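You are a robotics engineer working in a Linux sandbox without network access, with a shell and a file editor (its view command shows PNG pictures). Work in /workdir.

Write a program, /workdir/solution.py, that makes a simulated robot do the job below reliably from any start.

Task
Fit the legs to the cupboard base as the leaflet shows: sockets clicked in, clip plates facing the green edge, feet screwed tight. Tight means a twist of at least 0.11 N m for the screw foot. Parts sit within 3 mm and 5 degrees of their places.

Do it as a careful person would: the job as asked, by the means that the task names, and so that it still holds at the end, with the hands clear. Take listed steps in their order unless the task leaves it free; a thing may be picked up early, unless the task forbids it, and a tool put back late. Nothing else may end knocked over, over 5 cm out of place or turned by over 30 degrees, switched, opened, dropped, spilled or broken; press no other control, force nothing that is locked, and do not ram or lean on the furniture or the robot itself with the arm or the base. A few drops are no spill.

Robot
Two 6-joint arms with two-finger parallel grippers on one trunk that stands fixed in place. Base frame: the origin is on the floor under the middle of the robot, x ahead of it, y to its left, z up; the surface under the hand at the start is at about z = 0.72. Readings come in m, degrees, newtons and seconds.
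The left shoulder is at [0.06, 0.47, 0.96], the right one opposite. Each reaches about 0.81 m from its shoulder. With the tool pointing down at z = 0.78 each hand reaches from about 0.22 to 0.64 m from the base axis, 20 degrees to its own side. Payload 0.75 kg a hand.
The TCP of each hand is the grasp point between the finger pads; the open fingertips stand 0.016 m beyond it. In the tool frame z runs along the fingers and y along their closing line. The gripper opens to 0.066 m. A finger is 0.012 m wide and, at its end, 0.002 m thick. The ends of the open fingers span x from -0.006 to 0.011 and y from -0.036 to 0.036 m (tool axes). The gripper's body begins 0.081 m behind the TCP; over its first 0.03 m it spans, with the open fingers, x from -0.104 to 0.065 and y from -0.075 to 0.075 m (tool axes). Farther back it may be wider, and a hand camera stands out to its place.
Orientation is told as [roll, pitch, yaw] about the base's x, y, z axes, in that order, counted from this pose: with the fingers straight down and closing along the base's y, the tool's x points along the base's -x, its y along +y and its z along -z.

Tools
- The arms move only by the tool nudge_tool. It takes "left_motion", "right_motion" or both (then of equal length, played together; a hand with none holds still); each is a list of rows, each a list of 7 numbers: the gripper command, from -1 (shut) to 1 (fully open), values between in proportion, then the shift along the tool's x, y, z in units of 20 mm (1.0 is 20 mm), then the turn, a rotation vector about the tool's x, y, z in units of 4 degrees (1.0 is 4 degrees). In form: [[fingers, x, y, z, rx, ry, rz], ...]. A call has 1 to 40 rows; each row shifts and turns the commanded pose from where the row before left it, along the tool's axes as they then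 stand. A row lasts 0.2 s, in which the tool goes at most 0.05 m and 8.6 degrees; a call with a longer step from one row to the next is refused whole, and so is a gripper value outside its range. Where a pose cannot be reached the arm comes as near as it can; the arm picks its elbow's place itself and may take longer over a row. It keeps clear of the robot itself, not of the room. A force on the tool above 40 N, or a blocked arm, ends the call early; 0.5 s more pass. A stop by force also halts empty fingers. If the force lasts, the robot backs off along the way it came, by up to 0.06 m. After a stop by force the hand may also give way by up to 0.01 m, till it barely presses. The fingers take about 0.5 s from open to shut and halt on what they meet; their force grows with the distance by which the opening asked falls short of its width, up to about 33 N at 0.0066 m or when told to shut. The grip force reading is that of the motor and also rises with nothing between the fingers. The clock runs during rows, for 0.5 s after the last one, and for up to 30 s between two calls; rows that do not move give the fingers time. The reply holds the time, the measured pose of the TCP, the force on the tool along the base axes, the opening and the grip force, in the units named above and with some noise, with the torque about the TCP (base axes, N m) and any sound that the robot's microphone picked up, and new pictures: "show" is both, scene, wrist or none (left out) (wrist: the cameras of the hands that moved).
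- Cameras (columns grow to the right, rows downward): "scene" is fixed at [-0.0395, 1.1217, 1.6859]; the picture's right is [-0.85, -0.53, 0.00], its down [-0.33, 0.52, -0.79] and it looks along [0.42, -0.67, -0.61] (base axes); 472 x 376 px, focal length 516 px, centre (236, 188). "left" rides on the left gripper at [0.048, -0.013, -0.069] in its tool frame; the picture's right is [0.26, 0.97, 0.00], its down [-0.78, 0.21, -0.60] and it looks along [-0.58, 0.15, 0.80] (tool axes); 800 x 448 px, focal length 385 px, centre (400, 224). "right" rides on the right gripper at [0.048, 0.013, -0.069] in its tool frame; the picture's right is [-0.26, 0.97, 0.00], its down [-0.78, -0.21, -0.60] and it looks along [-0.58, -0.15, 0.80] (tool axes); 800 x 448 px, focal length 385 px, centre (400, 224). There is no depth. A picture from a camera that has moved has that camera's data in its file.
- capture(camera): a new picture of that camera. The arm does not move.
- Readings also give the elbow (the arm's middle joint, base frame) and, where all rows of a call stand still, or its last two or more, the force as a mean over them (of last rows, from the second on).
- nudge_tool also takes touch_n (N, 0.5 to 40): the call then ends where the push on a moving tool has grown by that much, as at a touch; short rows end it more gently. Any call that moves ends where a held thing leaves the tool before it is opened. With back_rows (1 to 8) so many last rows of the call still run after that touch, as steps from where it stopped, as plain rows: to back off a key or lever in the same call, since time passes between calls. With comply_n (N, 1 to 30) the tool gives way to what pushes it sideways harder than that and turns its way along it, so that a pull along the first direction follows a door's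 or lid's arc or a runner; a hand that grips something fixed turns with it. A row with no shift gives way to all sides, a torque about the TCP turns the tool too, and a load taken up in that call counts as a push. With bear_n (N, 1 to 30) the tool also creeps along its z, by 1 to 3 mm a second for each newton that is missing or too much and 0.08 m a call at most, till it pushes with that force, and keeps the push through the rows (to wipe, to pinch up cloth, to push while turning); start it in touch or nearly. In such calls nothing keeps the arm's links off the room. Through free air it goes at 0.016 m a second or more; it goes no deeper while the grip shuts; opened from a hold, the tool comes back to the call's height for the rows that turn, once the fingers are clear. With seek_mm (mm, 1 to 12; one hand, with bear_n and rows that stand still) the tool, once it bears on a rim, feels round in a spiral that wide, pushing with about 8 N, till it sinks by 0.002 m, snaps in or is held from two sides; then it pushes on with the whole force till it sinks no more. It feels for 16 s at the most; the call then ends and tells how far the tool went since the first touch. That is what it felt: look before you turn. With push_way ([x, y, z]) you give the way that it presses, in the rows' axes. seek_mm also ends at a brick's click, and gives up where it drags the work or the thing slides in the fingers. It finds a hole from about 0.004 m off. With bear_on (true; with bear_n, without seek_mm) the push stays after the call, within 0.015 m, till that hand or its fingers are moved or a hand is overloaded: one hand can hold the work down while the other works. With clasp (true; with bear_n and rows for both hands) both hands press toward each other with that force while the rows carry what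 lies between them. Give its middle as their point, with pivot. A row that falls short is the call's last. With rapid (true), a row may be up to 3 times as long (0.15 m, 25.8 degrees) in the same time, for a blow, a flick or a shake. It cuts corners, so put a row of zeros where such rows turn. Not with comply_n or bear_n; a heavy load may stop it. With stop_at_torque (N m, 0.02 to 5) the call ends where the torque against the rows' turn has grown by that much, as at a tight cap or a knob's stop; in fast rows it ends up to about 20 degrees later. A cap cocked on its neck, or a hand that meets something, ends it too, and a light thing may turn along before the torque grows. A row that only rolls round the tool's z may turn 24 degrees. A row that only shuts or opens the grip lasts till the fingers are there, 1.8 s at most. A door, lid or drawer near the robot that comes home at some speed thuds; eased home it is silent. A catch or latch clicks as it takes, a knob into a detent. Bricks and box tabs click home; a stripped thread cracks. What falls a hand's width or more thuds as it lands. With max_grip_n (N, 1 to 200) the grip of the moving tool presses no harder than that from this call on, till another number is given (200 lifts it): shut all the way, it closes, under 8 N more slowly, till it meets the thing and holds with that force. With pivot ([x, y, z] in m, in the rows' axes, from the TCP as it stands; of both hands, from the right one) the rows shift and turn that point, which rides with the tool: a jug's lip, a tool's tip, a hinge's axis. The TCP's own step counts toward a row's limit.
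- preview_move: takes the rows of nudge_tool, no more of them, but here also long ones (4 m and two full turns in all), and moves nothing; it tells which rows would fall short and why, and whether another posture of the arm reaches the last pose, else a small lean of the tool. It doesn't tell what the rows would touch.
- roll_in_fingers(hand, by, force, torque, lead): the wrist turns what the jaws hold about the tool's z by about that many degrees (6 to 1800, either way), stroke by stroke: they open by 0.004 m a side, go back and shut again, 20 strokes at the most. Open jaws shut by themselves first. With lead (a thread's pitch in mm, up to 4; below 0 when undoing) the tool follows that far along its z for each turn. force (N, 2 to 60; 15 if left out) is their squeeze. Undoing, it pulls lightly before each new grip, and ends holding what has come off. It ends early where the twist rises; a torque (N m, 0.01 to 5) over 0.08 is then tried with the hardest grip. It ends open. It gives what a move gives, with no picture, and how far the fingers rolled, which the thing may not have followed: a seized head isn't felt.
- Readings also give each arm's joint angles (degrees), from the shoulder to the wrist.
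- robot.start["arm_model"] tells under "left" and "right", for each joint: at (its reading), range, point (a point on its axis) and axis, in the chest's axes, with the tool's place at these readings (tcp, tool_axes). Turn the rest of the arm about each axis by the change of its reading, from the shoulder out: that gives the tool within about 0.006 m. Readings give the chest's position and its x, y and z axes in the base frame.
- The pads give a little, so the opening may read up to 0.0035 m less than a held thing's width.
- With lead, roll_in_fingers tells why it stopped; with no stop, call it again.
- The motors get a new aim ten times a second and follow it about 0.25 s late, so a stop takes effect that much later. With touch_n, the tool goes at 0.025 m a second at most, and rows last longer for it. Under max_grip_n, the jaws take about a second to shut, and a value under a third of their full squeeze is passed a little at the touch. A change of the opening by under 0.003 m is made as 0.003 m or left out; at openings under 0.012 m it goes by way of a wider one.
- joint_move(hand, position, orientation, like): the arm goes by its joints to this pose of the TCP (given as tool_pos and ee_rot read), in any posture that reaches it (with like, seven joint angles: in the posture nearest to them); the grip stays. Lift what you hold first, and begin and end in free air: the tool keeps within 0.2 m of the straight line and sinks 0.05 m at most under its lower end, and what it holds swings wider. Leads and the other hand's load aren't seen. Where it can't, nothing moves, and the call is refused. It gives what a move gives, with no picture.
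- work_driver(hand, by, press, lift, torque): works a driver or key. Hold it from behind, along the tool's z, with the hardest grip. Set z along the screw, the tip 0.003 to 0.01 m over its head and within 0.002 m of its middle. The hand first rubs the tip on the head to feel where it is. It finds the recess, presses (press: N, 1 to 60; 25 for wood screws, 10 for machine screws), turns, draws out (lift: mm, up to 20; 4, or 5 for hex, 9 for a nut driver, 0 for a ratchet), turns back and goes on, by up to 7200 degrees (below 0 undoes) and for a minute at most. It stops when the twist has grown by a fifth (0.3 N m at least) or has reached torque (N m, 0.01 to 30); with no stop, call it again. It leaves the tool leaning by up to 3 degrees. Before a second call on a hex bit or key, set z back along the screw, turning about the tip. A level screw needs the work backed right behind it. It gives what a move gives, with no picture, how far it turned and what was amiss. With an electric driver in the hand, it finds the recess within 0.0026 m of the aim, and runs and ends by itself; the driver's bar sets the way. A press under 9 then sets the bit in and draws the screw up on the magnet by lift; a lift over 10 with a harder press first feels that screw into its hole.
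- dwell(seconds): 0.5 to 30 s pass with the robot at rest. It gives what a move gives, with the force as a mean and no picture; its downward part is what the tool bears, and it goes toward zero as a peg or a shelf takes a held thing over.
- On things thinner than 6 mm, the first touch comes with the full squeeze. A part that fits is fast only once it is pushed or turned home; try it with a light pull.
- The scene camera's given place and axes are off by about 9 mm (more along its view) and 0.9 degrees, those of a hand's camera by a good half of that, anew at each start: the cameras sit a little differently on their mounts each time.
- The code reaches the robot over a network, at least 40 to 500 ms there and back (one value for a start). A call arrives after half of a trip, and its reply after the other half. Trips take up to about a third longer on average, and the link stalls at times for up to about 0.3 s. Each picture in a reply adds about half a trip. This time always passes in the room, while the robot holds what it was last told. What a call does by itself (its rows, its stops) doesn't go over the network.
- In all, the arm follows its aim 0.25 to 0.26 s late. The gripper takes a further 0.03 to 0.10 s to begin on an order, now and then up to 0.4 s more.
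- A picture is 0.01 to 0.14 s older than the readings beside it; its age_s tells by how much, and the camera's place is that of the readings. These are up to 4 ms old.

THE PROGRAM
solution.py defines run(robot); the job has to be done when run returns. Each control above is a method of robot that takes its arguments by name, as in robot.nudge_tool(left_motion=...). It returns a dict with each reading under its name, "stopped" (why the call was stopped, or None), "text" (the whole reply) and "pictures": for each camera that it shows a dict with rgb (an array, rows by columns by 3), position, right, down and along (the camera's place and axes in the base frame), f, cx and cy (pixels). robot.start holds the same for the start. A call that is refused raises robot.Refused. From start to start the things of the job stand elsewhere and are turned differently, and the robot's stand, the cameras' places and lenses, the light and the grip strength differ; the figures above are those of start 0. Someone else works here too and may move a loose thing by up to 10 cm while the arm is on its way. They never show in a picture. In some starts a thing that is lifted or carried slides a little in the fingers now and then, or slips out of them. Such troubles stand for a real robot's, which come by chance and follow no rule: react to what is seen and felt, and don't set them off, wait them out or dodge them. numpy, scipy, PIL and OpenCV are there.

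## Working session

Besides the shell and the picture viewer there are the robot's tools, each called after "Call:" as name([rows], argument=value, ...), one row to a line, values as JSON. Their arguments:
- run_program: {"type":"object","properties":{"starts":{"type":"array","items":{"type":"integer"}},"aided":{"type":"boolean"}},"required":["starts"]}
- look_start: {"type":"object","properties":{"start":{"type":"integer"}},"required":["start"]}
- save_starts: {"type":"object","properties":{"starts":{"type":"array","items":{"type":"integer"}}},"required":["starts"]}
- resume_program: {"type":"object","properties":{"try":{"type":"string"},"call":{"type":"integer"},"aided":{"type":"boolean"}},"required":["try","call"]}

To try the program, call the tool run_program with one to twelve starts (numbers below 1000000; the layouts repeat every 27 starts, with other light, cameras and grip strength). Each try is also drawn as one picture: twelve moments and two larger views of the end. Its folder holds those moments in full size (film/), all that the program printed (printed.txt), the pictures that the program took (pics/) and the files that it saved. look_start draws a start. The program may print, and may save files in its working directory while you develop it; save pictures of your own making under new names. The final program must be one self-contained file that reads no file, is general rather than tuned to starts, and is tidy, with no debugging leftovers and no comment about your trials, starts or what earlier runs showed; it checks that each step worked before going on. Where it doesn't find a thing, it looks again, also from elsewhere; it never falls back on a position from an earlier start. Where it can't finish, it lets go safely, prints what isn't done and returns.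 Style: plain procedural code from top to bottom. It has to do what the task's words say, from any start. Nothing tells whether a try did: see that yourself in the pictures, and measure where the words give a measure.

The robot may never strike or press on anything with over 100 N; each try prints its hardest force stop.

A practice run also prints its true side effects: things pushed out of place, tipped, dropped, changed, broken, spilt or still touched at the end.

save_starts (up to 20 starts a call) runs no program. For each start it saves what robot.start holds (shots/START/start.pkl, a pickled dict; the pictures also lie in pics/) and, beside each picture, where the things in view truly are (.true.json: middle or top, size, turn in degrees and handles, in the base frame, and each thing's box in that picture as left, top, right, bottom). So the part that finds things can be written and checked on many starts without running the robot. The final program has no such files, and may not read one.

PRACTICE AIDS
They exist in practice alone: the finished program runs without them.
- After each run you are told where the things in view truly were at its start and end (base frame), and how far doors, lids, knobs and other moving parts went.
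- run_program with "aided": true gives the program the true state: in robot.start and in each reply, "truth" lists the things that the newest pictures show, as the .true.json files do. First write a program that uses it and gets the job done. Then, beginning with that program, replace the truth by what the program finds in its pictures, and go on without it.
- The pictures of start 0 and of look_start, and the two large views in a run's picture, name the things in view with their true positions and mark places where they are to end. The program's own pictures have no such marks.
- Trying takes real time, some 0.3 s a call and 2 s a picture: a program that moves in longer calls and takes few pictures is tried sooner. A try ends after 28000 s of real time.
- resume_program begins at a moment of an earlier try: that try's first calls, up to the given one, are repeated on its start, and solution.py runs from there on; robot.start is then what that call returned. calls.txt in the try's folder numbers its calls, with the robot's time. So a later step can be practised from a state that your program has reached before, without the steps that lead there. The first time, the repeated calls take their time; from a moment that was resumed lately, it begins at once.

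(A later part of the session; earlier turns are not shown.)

View /workdir/pics/m1.png

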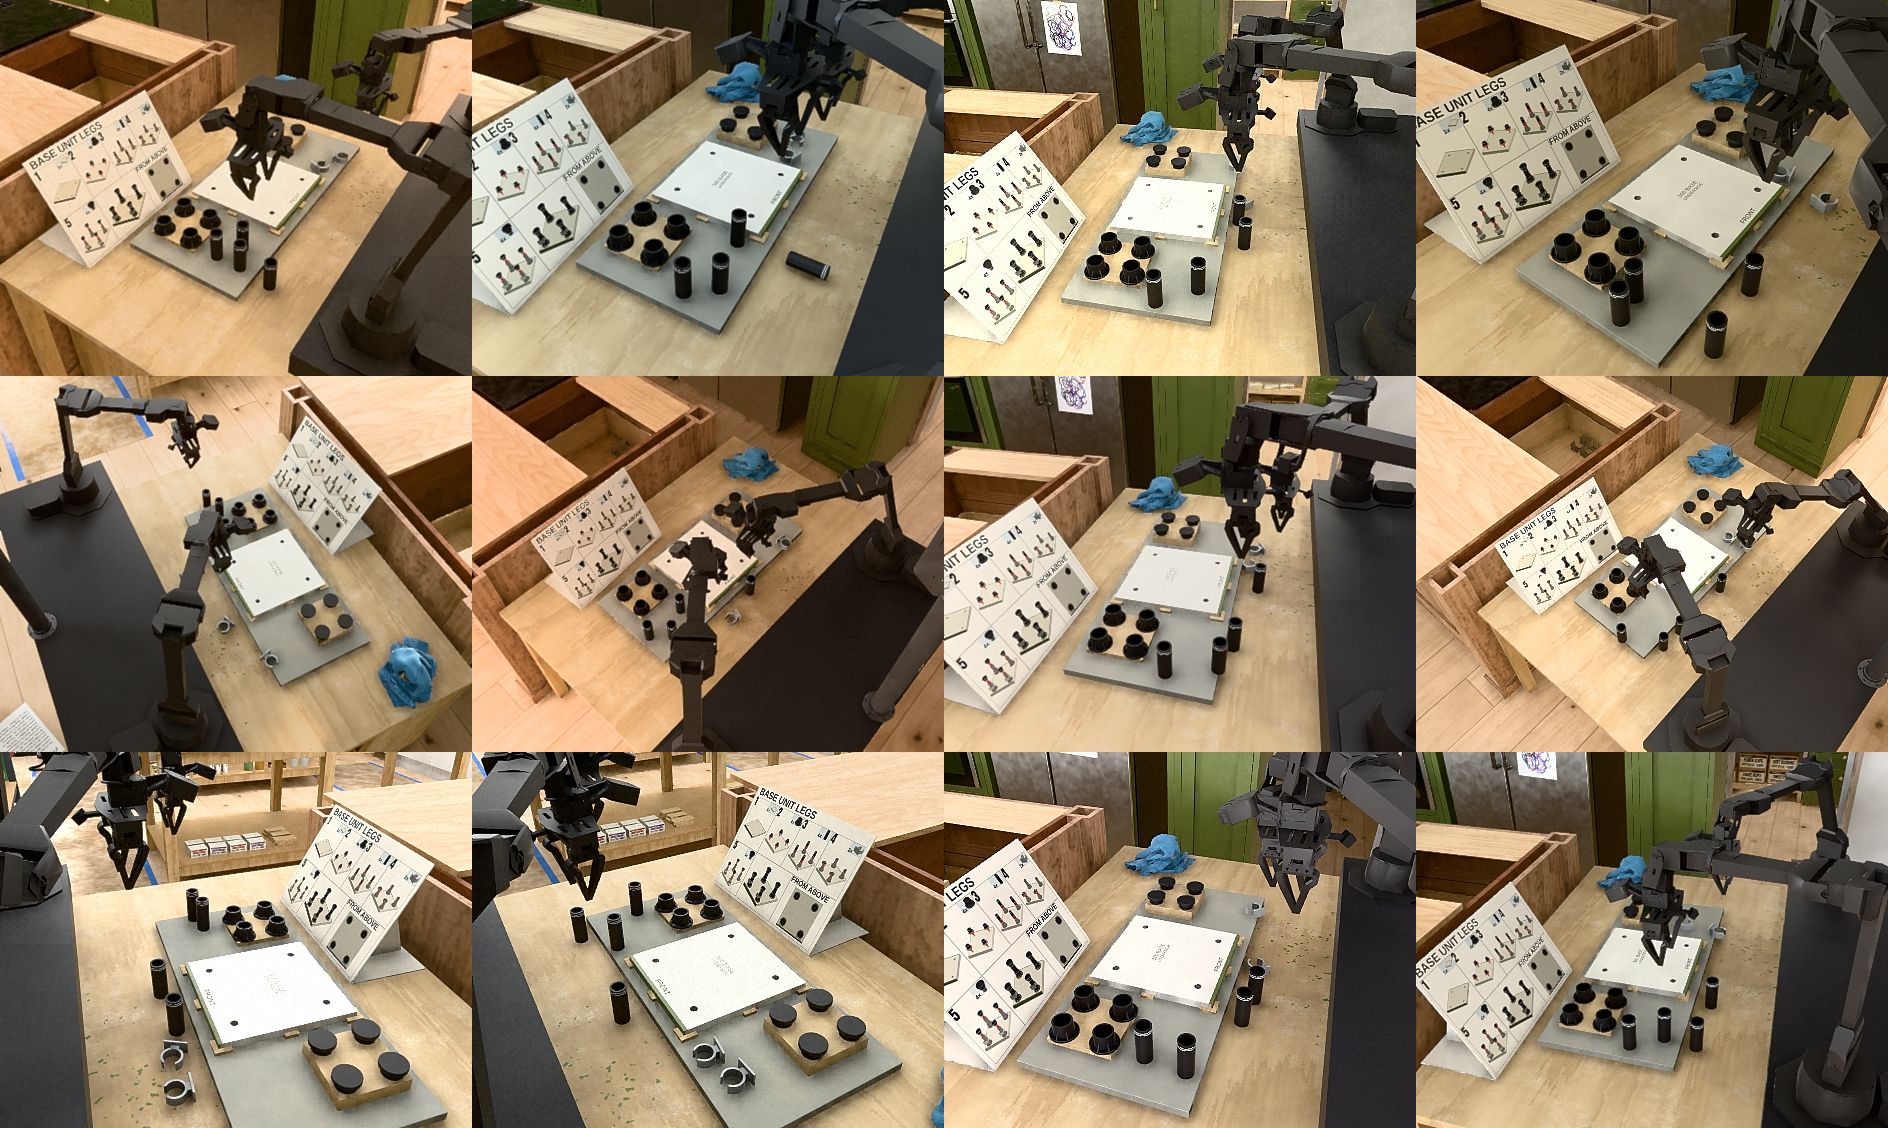

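```bash
cd /workdir; python3 -c "
import json,pickle
for s in range(27):
    th={}
    for c in ['scene','right','left']:
        d=json.load(open(f'shots/{s}/pics/000_{c}.true.json'))
        for t in d['things']:
            th[(t['name'],tuple(t['centre']))]=t
    b=[t for t in th.values() if t['name']=='cupboard base panel'][0]
    print('S',s,b['centre'][:2],b['yaw'], 'T',[ (k[1][0],round(k[1][1]-b['centre'][1],3),k[1][2])+((t['tilt'],t['yaw']) if t['tilt'] else ()) for k,t in th.items() if k[0]=='leg tube'],'C',[ (k[1][0],round(k[1][1]-b['centre'][1],3),k[1][2],int(t['yaw']))+((t['tilt'],) if t['tilt'] else ()) for k,t in th.items() if k[0]=='plinth clip'], set(k[0] for k in th)-{'leg tube','plinth clip','leg socket','screw foot','leg kit board','cupboard base panel'})
" | sed 's/, /,/g'
python3 -c "
from PIL import Image
W=Image.new('RGB',(472*4,376*4))
for i in range(15):
    W.paste(Image.open(f'/workdir/shots/{i+12}/pics/000_scene.png'),((i%4)*472,(i//4)*376))
W.save('/workdir/pics/m1.png')
"; ls runs runs/*; pip list 2>/dev/null; python3 -c "import cv2,scipy,numpy;print(cv2.__version__,scipy.__version__,numpy.__version__)"; which gcc g++ cc
```

```text
S 0 [0.54,0.11] -90.0 T [(0.335,0.287,0.762),(0.485,0.29,0.78),(0.447,0.231,0.78),(0.417,0.29,0.78)] C [(0.429,-0.185,0.751,152),(0.4,-0.262,0.751,111)] set()
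S 1 [0.54,0.01] -90.0 T [(0.441,0.164,0.78),(0.472,0.332,0.78),(0.291,0.148,0.736,90,-92.0),(0.417,0.29,0.78)] C [(0.457,-0.184,0.751,-105),(0.47,-0.273,0.751,17)] set()
S 2 [0.54,0.01] -90.0 T [(0.327,0.107,0.762),(0.414,0.294,0.78),(0.35,0.009,0.762),(0.496,0.347,0.78)] C [(0.345,-0.077,0.733,-125),(0.381,-0.265,0.751,-143)] set()
S 3 [0.54,-0.04] -90.0 T [(0.323,0.289,0.762),(0.485,0.29,0.78),(0.336,0.143,0.762),(0.474,0.341,0.78)] C [(0.318,-0.168,0.733,155),(0.429,-0.179,0.751,-81)] set()
S 4 [0.54,-0.09] -90.0 T [(0.496,0.314,0.78),(0.474,0.214,0.78),(0.477,0.387,0.762)] C [(0.311,-0.11,0.733,109),(0.381,-0.288,0.751,-166)] set()
S 5 [0.54,-0.09] -90.0 T [(0.349,-0.023,0.762),(0.473,0.341,0.78),(0.468,0.201,0.78),(0.417,0.29,0.78)] C [(0.321,0.101,0.733,-24),(0.383,-0.263,0.751,81)] set()
S 6 [0.54,0.01] -90.0 T [(0.356,0.203,0.762),(0.485,0.33,0.78),(0.319,-0.03,0.762),(0.377,0.291,0.78)] C [(0.352,-0.133,0.733,-154),(0.343,-0.228,0.733,-64)] set()
S 7 [0.54,0.01] -90.0 T [(0.353,0.212,0.762),(0.472,0.368,0.78),(0.351,-0.013,0.762),(0.355,0.294,0.762)] C [(0.454,-0.205,0.751,-90),(0.384,-0.217,0.751,119)] set()
S 8 [0.54,0.01] -90.0 T [(0.335,0.082,0.762),(0.485,0.29,0.78),(0.343,-0.038,0.762),(0.473,0.344,0.78)] C [(0.321,-0.11,0.733,154),(0.314,-0.189,0.733,87)] set()
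S 9 [0.54,-0.04] -90.0 T [(0.325,-0.012,0.762),(0.495,0.317,0.78),(0.397,0.198,0.78),(0.34,0.297,0.762)] C [(0.414,-0.195,0.751,82),(0.429,-0.264,0.751,94)] set()
S 10 [0.54,-0.09] -90.0 T [(0.327,0.055,0.762),(0.485,0.29,0.78),(0.338,0.127,0.762),(0.404,0.297,0.78)] C [(0.34,-0.053,0.733,-148),(0.389,-0.275,0.751,-132)] set()
S 11 [0.54,0.01] -90.0 T [(0.342,0.282,0.762),(0.488,0.334,0.78),(0.334,0.123,0.762),(0.417,0.29,0.78)] C [(0.474,-0.216,0.751,-161),(0.37,-0.2,0.751,75)] set()
S 12 [0.54,0.01] -90.0 T [(0.338,0.166,0.762),(0.5,0.311,0.78),(0.298,-0.072,0.736,90,-92.0),(0.417,0.29,0.78)] C [(0.343,0.06,0.733,-84),(0.404,-0.233,0.751,129)] set()
S 13 [0.54,-0.09] -90.0 T [(0.35,0.243,0.762),(0.478,0.318,0.78),(0.332,0.13,0.762),(0.417,0.29,0.78)] C [(0.337,-0.275,0.733,41),(0.488,-0.22,0.751,-135)] set()
S 14 [0.54,-0.04] -90.0 T [(0.321,0.115,0.762),(0.494,0.389,0.762),(0.358,0.03,0.762),(0.469,0.292,0.78)] C [(0.314,-0.049,0.733,48),(0.348,-0.239,0.733,-135)] set()
S 15 [0.54,0.01] -90.0 T [(0.322,-0.087,0.762),(0.485,0.29,0.78),(0.356,0.226,0.762),(0.355,0.291,0.762)] C [(0.458,-0.174,0.751,-90),(0.487,-0.28,0.751,-74)] set()
S 16 [0.54,0.01] -90.0 T [(0.347,0.175,0.762),(0.499,0.389,0.762),(0.319,-0.008,0.762),(0.431,0.293,0.78)] C [(0.313,-0.11,0.733,126)] set()
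S 17 [0.54,0.01] -90.0 T [(0.453,0.191,0.78),(0.474,0.309,0.78),(0.3,-0.087,0.736,89,-94.0),(0.342,0.297,0.762)] C [(0.338,0.086,0.733,-131),(0.334,-0.185,0.733,-165)] set()
S 18 [0.54,0.11] -90.0 T [(0.333,0.179,0.762),(0.487,0.33,0.78),(0.358,0.288,0.762),(0.417,0.29,0.78)] C [(0.47,-0.241,0.751,57),(0.358,-0.2,0.743,-91,30)] set()
S 19 [0.54,0.01] -90.0 T [(0.331,0.121,0.762),(0.499,0.327,0.78),(0.348,-0.052,0.762),(0.323,0.292,0.762)] C [(0.496,-0.237,0.751,-4),(0.324,-0.177,0.733,33)] set()
S 20 [0.54,0.01] -90.0 T [(0.427,0.281,0.78),(0.348,0.294,0.762),(0.318,0.211,0.736,90,-96.0),(0.49,0.343,0.78)] C [(0.342,0.015,0.733,-83),(0.469,-0.218,0.751,-123)] set()
S 21 [0.54,0.01] -90.0 T [(0.355,0.204,0.762),(0.475,0.318,0.78),(0.488,0.21,0.78),(0.417,0.29,0.78)] C [(0.45,-0.225,0.751,77),(0.337,-0.215,0.733,54)] set()
S 22 [0.54,-0.04] -90.0 T [(0.325,0.271,0.762),(0.471,0.346,0.78),(0.356,-0.001,0.762),(0.417,0.29,0.78)] C [(0.474,-0.248,0.751,-47),(0.366,-0.207,0.743,-20,39)] set()
S 23 [0.54,-0.04] -90.0 T [(0.302,-0.002,0.736,90,90.0),(0.5,0.325,0.78),(0.357,0.199,0.762),(0.417,0.29,0.78)] C [(0.431,-0.182,0.751,-73),(0.485,-0.257,0.751,-10)] set()
S 24 [0.54,-0.04] -90.0 T [(0.447,0.2,0.78),(0.485,0.29,0.78),(0.389,0.221,0.78),(0.479,0.349,0.78)] C [(0.364,-0.224,0.744,-174,42),(0.341,-0.137,0.733,-130)] set()
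S 25 [0.54,0.01] -90.0 T [(0.345,-0.075,0.762),(0.472,0.349,0.78),(0.305,-0.02,0.736,90,-88.0),(0.417,0.29,0.78)] C [(0.466,-0.174,0.751,169),(0.347,-0.18,0.733,-116)] set()
S 26 [0.54,0.01] -90.0 T [(0.326,0.26,0.762),(0.485,0.29,0.78),(0.406,0.179,0.78),(0.417,0.29,0.78)] C [(0.362,-0.096,0.743,-167,35),(0.349,-0.231,0.742,37,29)] set()
runs:
002_start1

runs/002_start1:
pics
4.12.0 1.16.1 2.3.5which: no gcc in (/usr/local/sbin:/usr/local/bin:/usr/sbin:/usr/bin:/sbin:/bin)
which: no g++ in (/usr/local/sbin:/usr/local/bin:/usr/sbin:/usr/bin:/sbin:/bin)
which: no cc in (/usr/local/sbin:/usr/local/bin:/usr/sbin:/usr/bin:/sbin:/bin)
```

View /workdir/pics/m1.png

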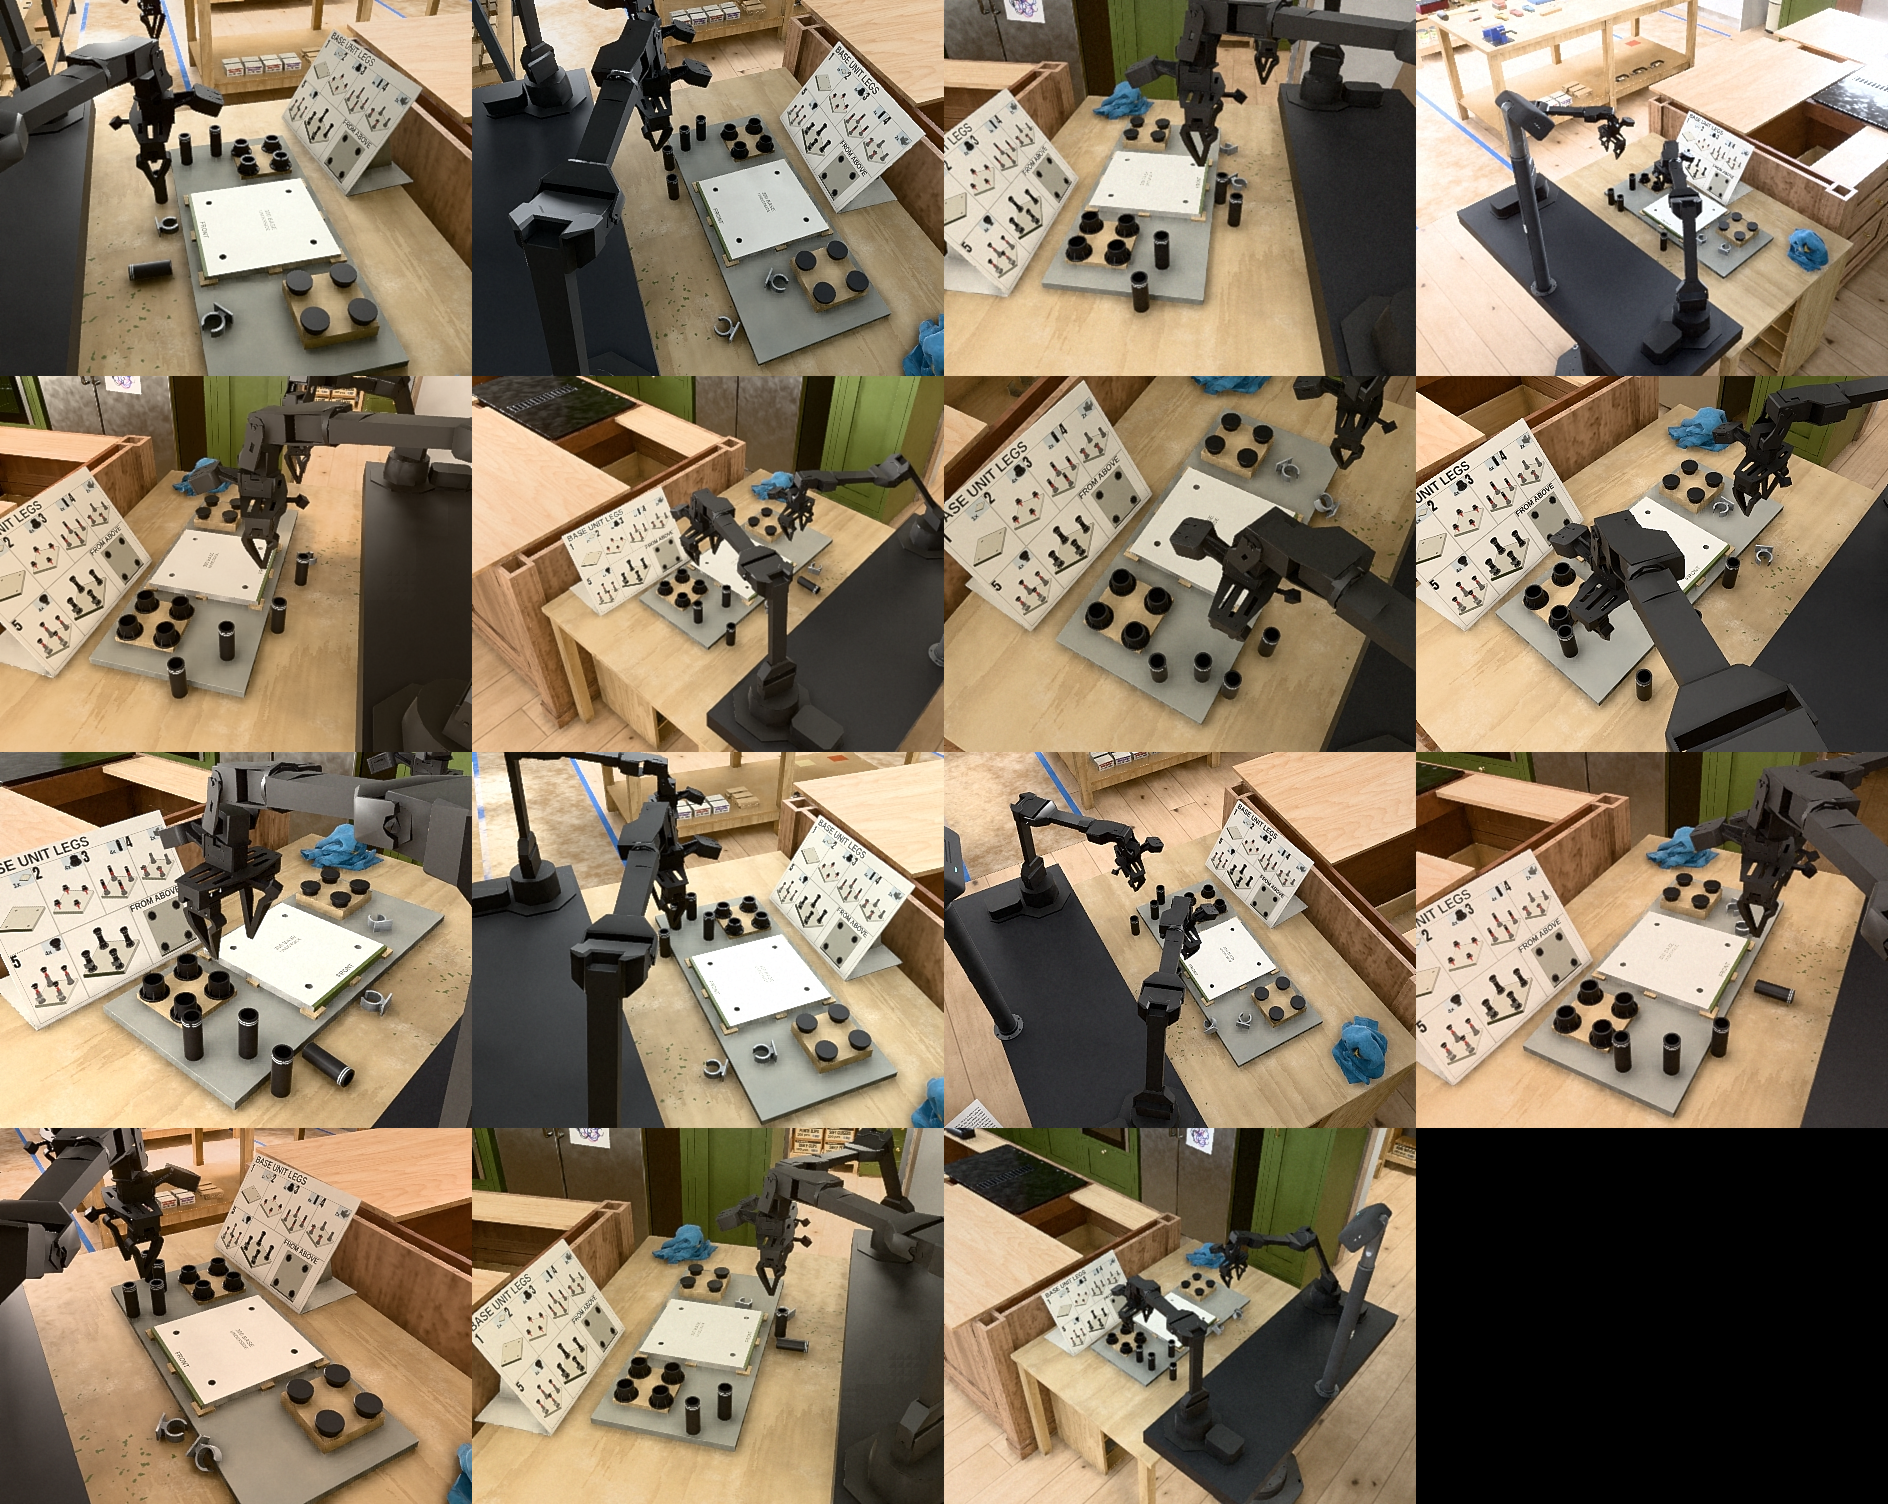

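```bash
mkdir -p /workdir/dev; cd /workdir; cat > dev/lib0.py <<'EOF'
import numpy as np, pickle, time
from scipy.spatial.transform import Rotation as Rot
R0 = np.diag([-1.0, 1.0, -1.0])
def rot_of(rpy):
    return Rot.from_euler('xyz', rpy, degrees=True).as_matrix() @ R0
def rpy_of(R):
    return Rot.from_matrix(R @ R0).as_euler('xyz', degrees=True)
def pose(r, h):
    return np.array(r[h+'_tool_pos']), rot_of(r[h+'_ee_rot'])
def rows_to(p0, R0_, p1, R1, grip, step=0.03, ang=7.0):
    rv = Rot.from_matrix(R0_.T @ R1).as_rotvec()
    n = int(max(1, np.ceil(np.linalg.norm(p1-p0)/step), np.ceil(np.degrees(np.linalg.norm(rv))/ang)))
    rows = []; R = R0_
    for i in range(n):
        d = R.T @ (p1-p0)/n
        rows.append([float(grip), *(d/0.02).tolist(), *(np.degrees(rv)/n/4).tolist()])
        R = R @ Rot.from_rotvec(rv/n).as_matrix()
    return rows
EOF
cat dev/lib0.py > solution.py; cat >> solution.py <<'EOF'
def run(robot):
    r = robot.start
    print([a for a in dir(robot) if not a.startswith('_')])
    def go(h, p, rpy, g=1, show='wrist'):
        nonlocal r
        p0, Ra = pose(r, h)
        r = robot.nudge_tool(**{h+'_motion': rows_to(p0, Ra, np.array(p), rot_of(rpy), g)}, show=show)
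        print(h, p, rpy, '->', r[h+'_tool_pos'], r[h+'_ee_rot'], r['stopped'], r[h+'_wrist_force'], r[h+'_joint angles'])
    go('left', [0.55, 0.33, 1.03], [0, -25, 0])
    print(r['text'])
    go('left', [0.60, 0.33, 1.0], [0, -35, 0])
    go('left', [0.64, 0.40, 1.0], [0, -30, 0])
    go('left', [0.64, 0.28, 1.0], [0, -30, 0])
    go('left', [0.64, 0.40, 0.93], [0, -30, 0])
    go('left', [0.64, 0.28, 0.93], [0, -30, 0])
    go('left', [0.64, 0.20, 0.93], [0, -30, 0])
    for i in range(3):
        r = robot.nudge_tool(left_motion=[[1,0,0,0,0,0,0]])
        print(r['left_tool_pos'], r['left_ee_rot'], r['t'])
    print(r.keys())
EOF
```

```text
(no output)
```

Call:
run_program(starts=[0], aided=true)

```text
start 0: the program ran to its end; ended at 14 s after 10 calls; force stops 0; side effects: none; picture: runs/004_start0/film.png
truly, at the start (base frame, m): leg tube middle [0.335, 0.397, 0.762], turned 73.0 degrees; leg tube middle [0.485, 0.4, 0.78], turned -90.0 degrees; leg tube middle [0.447, 0.341, 0.78], turned 127.0 degrees; leg tube middle [0.417, 0.4, 0.78], turned -90.0 degrees; plinth clip middle [0.429, -0.075, 0.751], turned 152.0 degrees; plinth clip middle [0.4, -0.152, 0.751], turned 111.0 degrees; leg socket middle [0.65, 0.315, 0.761], turned -90.0 degrees; leg socket middle [0.65, 0.4, 0.761], turned -90.0 degrees; leg socket middle [0.565, 0.315, 0.761], turned -90.0 degrees; leg socket middle [0.565, 0.4, 0.761], turned -90.0 degrees; screw foot middle [0.65, -0.095, 0.763], turned -90.0 degrees; screw foot middle [0.65, -0.18, 0.763], turned -90.0 degrees; screw foot middle [0.565, -0.095, 0.763], turned -90.0 degrees; screw foot middle [0.565, -0.18, 0.763], turned -90.0 degrees; cupboard base panel middle [0.54, 0.11, 0.747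], turned -90.0 degrees; leg kit board middle [0.54, 0.11, 0.742], turned -90.0 degrees
truly, at the end (base frame, m): leg tube middle [0.335, 0.397, 0.762], turned 73.0 degrees; leg tube middle [0.485, 0.4, 0.78], turned -90.0 degrees; leg tube middle [0.447, 0.341, 0.78], turned 127.0 degrees; leg tube middle [0.417, 0.4, 0.78], turned -90.0 degrees; plinth clip middle [0.429, -0.075, 0.751], turned 152.0 degrees; plinth clip middle [0.4, -0.152, 0.751], turned 111.0 degrees; leg socket middle [0.65, 0.315, 0.761], turned -90.0 degrees; leg socket middle [0.65, 0.4, 0.761], turned -90.0 degrees; leg socket middle [0.565, 0.315, 0.761], turned -90.0 degrees; leg socket middle [0.565, 0.4, 0.761], turned -90.0 degrees; screw foot middle [0.65, -0.095, 0.763], turned -90.0 degrees; screw foot middle [0.65, -0.18, 0.763], turned -90.0 degrees; screw foot middle [0.565, -0.095, 0.763], turned -90.0 degrees; screw foot middle [0.565, -0.18, 0.763], turned -90.0 degrees; cupboard base panel middle [0.54, 0.11, 0.747], turned -90.0 degrees; leg kit board middle [0.54, 0.11, 0.742], turned -90.0 degrees
['Refused', 'start']
left [0.55, 0.33, 1.03] [0, -25, 0] -> [0.5455, 0.333, 1.0274] [0.2, -24.5, 0.2] None [-7.9, 2.5, -2.2] [18.9, 13.3, 0.0, 82.2, -9.1, 61.5, 21.8]
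t: 2.4
left_tool_pos: [0.5455, 0.333, 1.0274]
left_ee_rot: [0.2, -24.5, 0.2]
left_wrist_force: [-7.9, 2.5, -2.2]
left_moment: [0.01, 0.17, 0.03]
left_grip_width: 0.0659
left_grip_force: 0.0
left_joint angles: [18.9, 13.3, 0.0, 82.2, -9.1, 61.5, 21.8]
left_elbow: [0.1801, 0.4291, 1.2381]
right_tool_pos: [0.2892, -0.009, 0.9958]
right_ee_rot: [-0.7, 0.4, 0.0]
right_wrist_force: [-2.2, -5.1, -2.7]
right_moment: [0.13, -0.13, -0.01]
right_grip_width: 0.0659
right_grip_force: 0.1
right_joint angles: [63.5, 34.4, 0.0, 51.4, 0.1, 95.0, 63.5]
right_elbow: [0.1571, -0.2741, 1.1739]
left joints allow a turn about the tool's z of: [190.0, -150.0]
chest position: [0.0, -0.0001, 0.96]
chest axes: [[1.0, 0.0, 0.0], [0.0, 1.0, 0.0], [0.0, 0.0, 1.0]]
left [0.6, 0.33, 1.0] [0, -35, 0] -> [0.6005, 0.3263, 1.002] [0.0, -34.7, -0.4] None [-5.8, 2.5, -0.5] [18.5, 19.3, 0.0, 81.6, -14.2, 46.6, 24.9]
left [0.64, 0.4, 1.0] [0, -30, 0] -> [0.6413, 0.3971, 1.0008] [0.0, -30.8, 0.0] None [-9.6, 1.3, -2.1] [8.6, 26.3, 0.0, 69.5, -5.4, 53.8, 10.6]
left [0.64, 0.28, 1.0] [0, -30, 0] -> [0.6408, 0.2853, 0.9996] [-0.1, -29.9, 0.1] None [-11.3, 3.8, -2.8] [21.0, 33.6, 0.0, 57.1, -11.6, 61.5, 23.9]
left [0.64, 0.4, 0.93] [0, -30, 0] -> [0.6411, 0.3961, 0.91] [0.2, -28.1, 0.0] None [10.9, -3.0, 0.0] [8.7, 31.9, 0.0, 77.0, -6.2, 43.6, 12.1]
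left [0.64, 0.28, 0.93] [0, -30, 0] -> [0.6388, 0.2859, 0.9484] [-0.2, -31.7, 0.1] None [-10.0, 3.3, -2.2] [21.2, 33.2, 0.0, 68.3, -14.3, 49.4, 27.7]
left [0.64, 0.2, 0.93] [0, -30, 0] -> [0.6412, 0.1987, 0.9331] [0.3, -30.0, -0.2] None [-11.6, 6.1, -2.3] [29.5, 44.9, 0.0, 49.7, -16.7, 60.0, 34.5]
[0.6417, 0.1986, 0.9338] [0.4, -29.9, -0.1] 12.2
[0.6418, 0.1985, 0.934] [0.3, -29.9, -0.1] 13.1
[0.6419, 0.1984, 0.9341] [0.3, -29.9, -0.1] 14.0
dict_keys(['stopped', 'text', 't', 'left_tool_pos', 'left_ee_rot', 'left_wrist_force', 'left_mean force', 'left_moment', 'left_grip_width', 'left_grip_force', 'left_joint angles', 'left_elbow', 'right_tool_pos', 'right_ee_rot', 'right_wrist_force', 'right_mean force', 'right_moment', 'right_grip_width', 'right_grip_force', 'right_joint angles', 'right_elbow', "left joints allow a turn about the tool's z of", 'chest position', 'chest axes', 'truth', 'pictures'])
```

```bash
cd /workdir; ls -R runs/004_start0; cat runs/004_start0/calls.txt | cut -c1-200; python3 -c "
from PIL import Image
import glob
fs=sorted(glob.glob('runs/004_start0/pics/*left.png'))
print(fs)
W=Image.new('RGB',(1600,448*4))
for i,f in enumerate(fs[:8]):
    W.paste(Image.open(f).rotate(180),((i%2)*800,(i//2)*448))
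W.save('pics/m1.png')
"
```

```text
runs/004_start0:
calls.txt
film
film.png
pics
printed.txt
solution.py

runs/004_start0/film:
00_0s.png
01_0s.png
02_5s.png
03_5s.png
04_5s.png
05_5s.png
06_11s.png
07_11s.png
08_11s.png
09_11s.png
10_14s.png
11_14s.png

runs/004_start0/pics:
000_left.json
000_left.png
000_right.json
000_right.png
000_scene.json
000_scene.png
001_left.json
001_left.png
002_left.json
002_left.png
003_left.json
003_left.png
005_left.json
005_left.png
006_left.json
006_left.png
007_left.json
007_left.png
008_left.json
008_left.png
1 2.4 s nudge_tool
2 3.8 s nudge_tool
3 5.1 s nudge_tool
4 6.7 s nudge_tool
5 8.4 s nudge_tool
6 9.9 s nudge_tool
7 11.3 s nudge_tool
8 12.2 s nudge_tool
9 13.1 s nudge_tool
10 14.0 s nudge_tool
['runs/004_start0/pics/000_left.png', 'runs/004_start0/pics/001_left.png', 'runs/004_start0/pics/002_left.png', 'runs/004_start0/pics/003_left.png', 'runs/004_start0/pics/005_left.png', 'runs/004_start0/pics/006_left.png', 'runs/004_start0/pics/007_left.png', 'runs/004_start0/pics/008_left.png']
```

View /workdir/pics/m1.png

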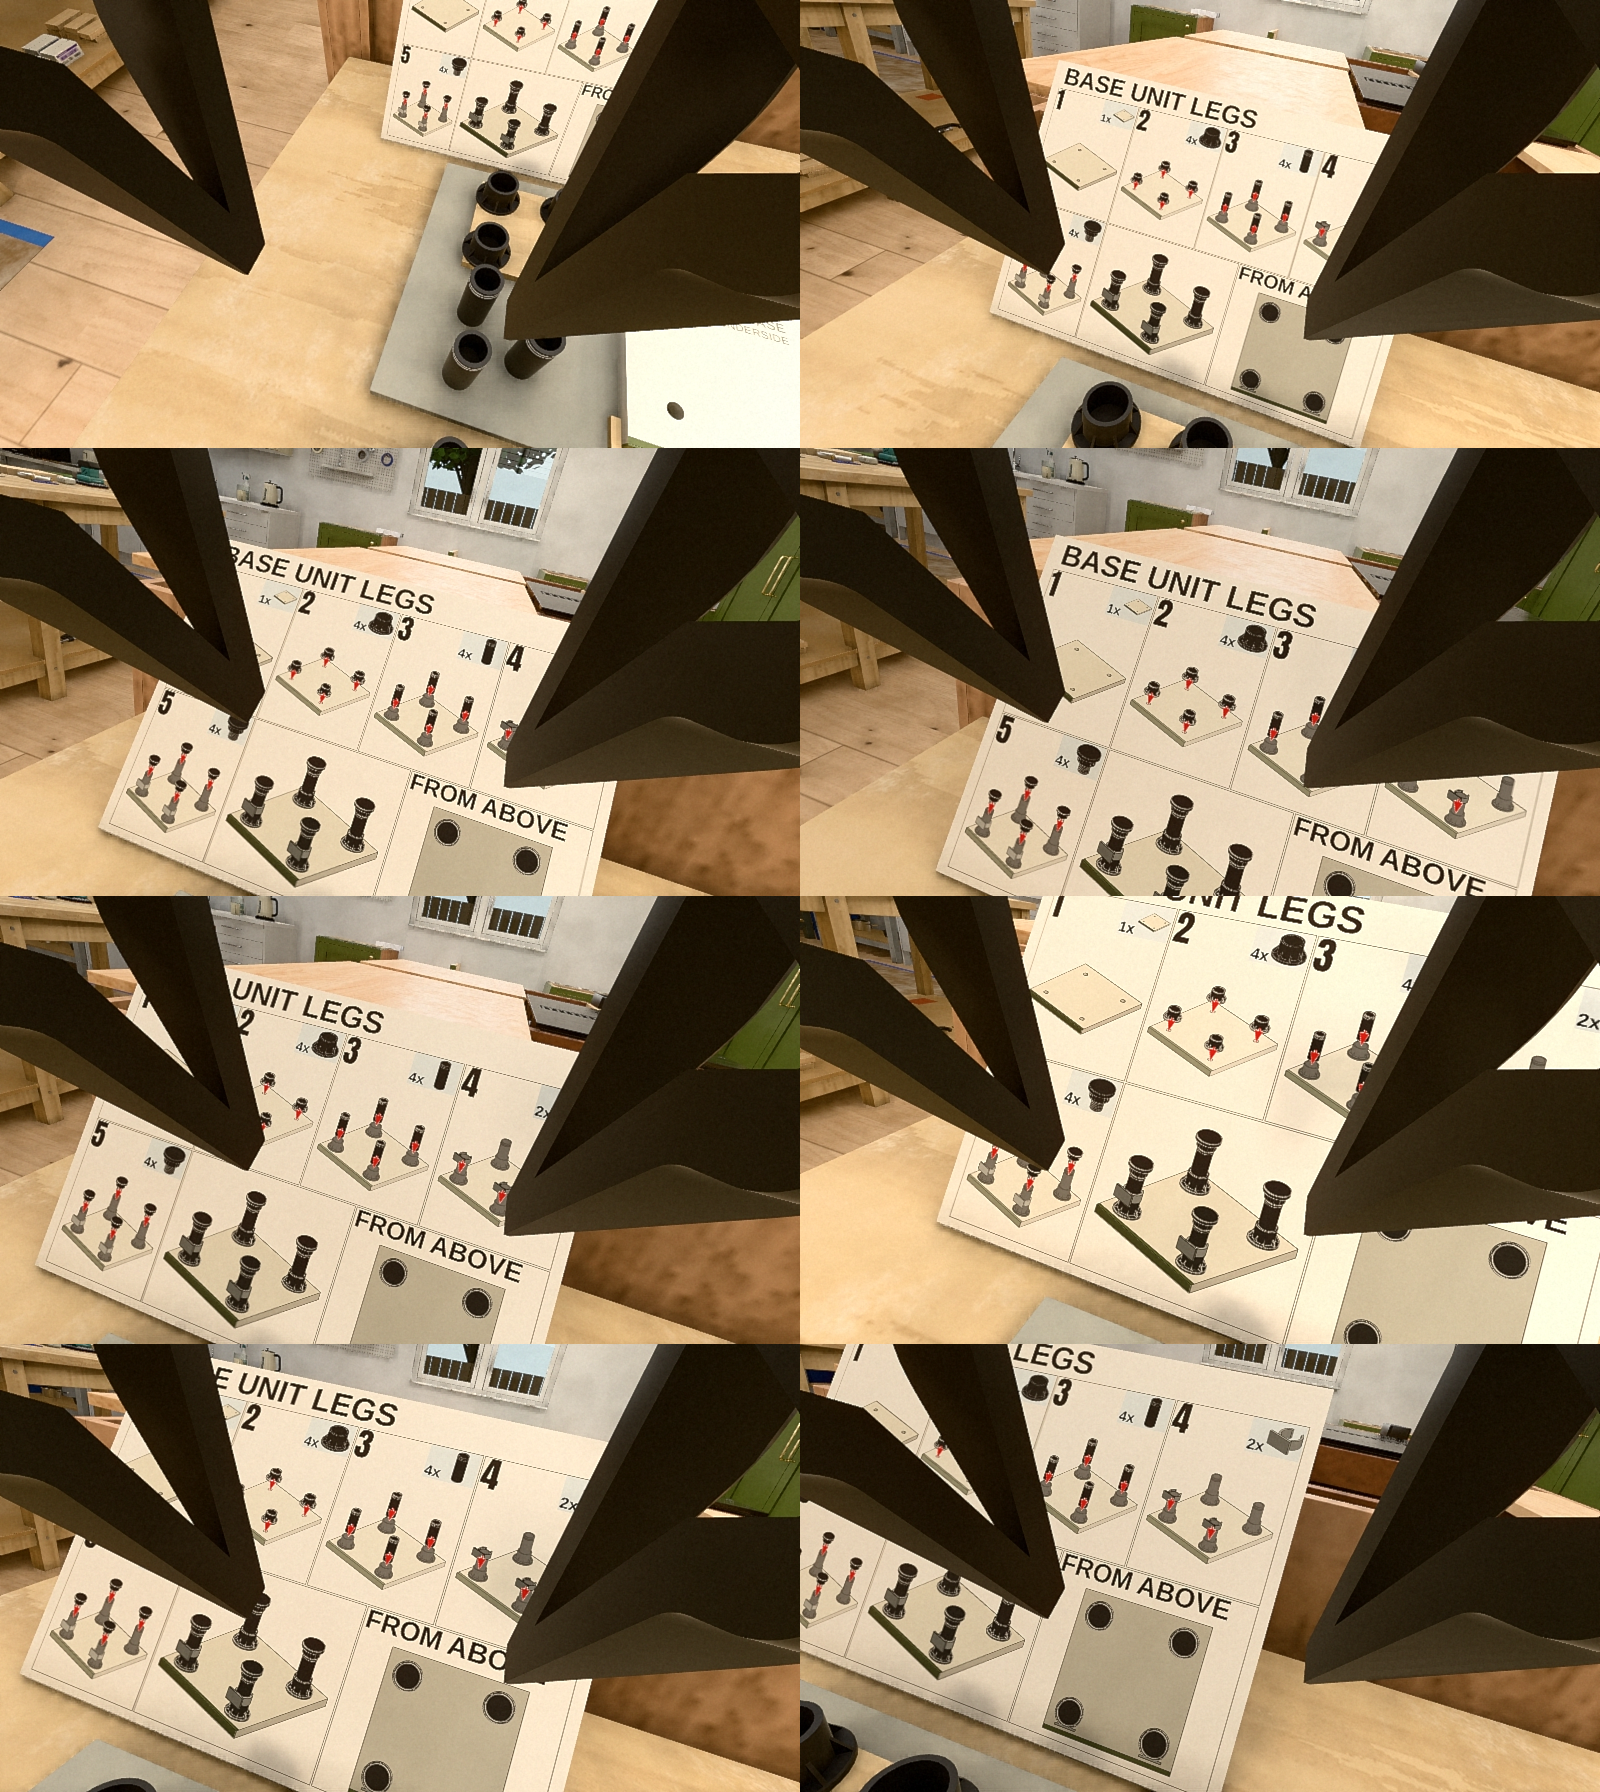

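View /workdir/runs/004_start0/film.png

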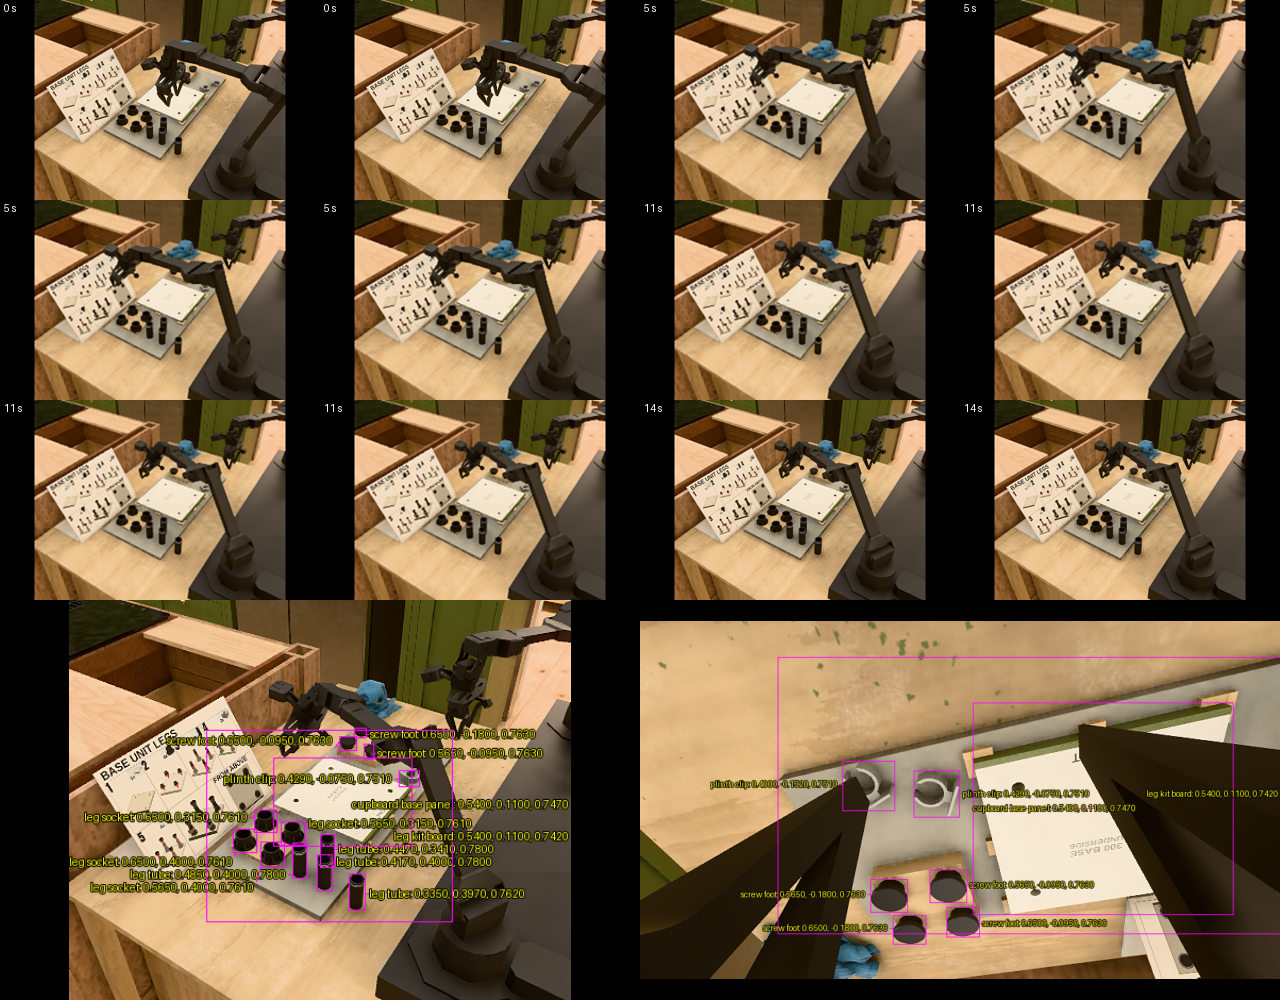

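```bash
cd /workdir; python3 -c "
from PIL import Image
a=Image.open('runs/004_start0/pics/006_left.png').rotate(180)
b=Image.open('runs/004_start0/pics/008_left.png').rotate(180)
W=Image.new('RGB',(1800,1500))
W.paste(a.crop((280,210,520,410)).resize((900,750),Image.LANCZOS),(0,0))
W.paste(b.crop((230,50,530,230)).resize((900,540),Image.LANCZOS),(900,0))
W.paste(b.crop((230,220,470,440)).resize((818,750),Image.LANCZOS),(900,600))
W.paste(a.crop((320,20,620,210)).resize((900,570),Image.LANCZOS),(0,800))
W.save('pics/m1.png')
"
```

```text
(no output)
```

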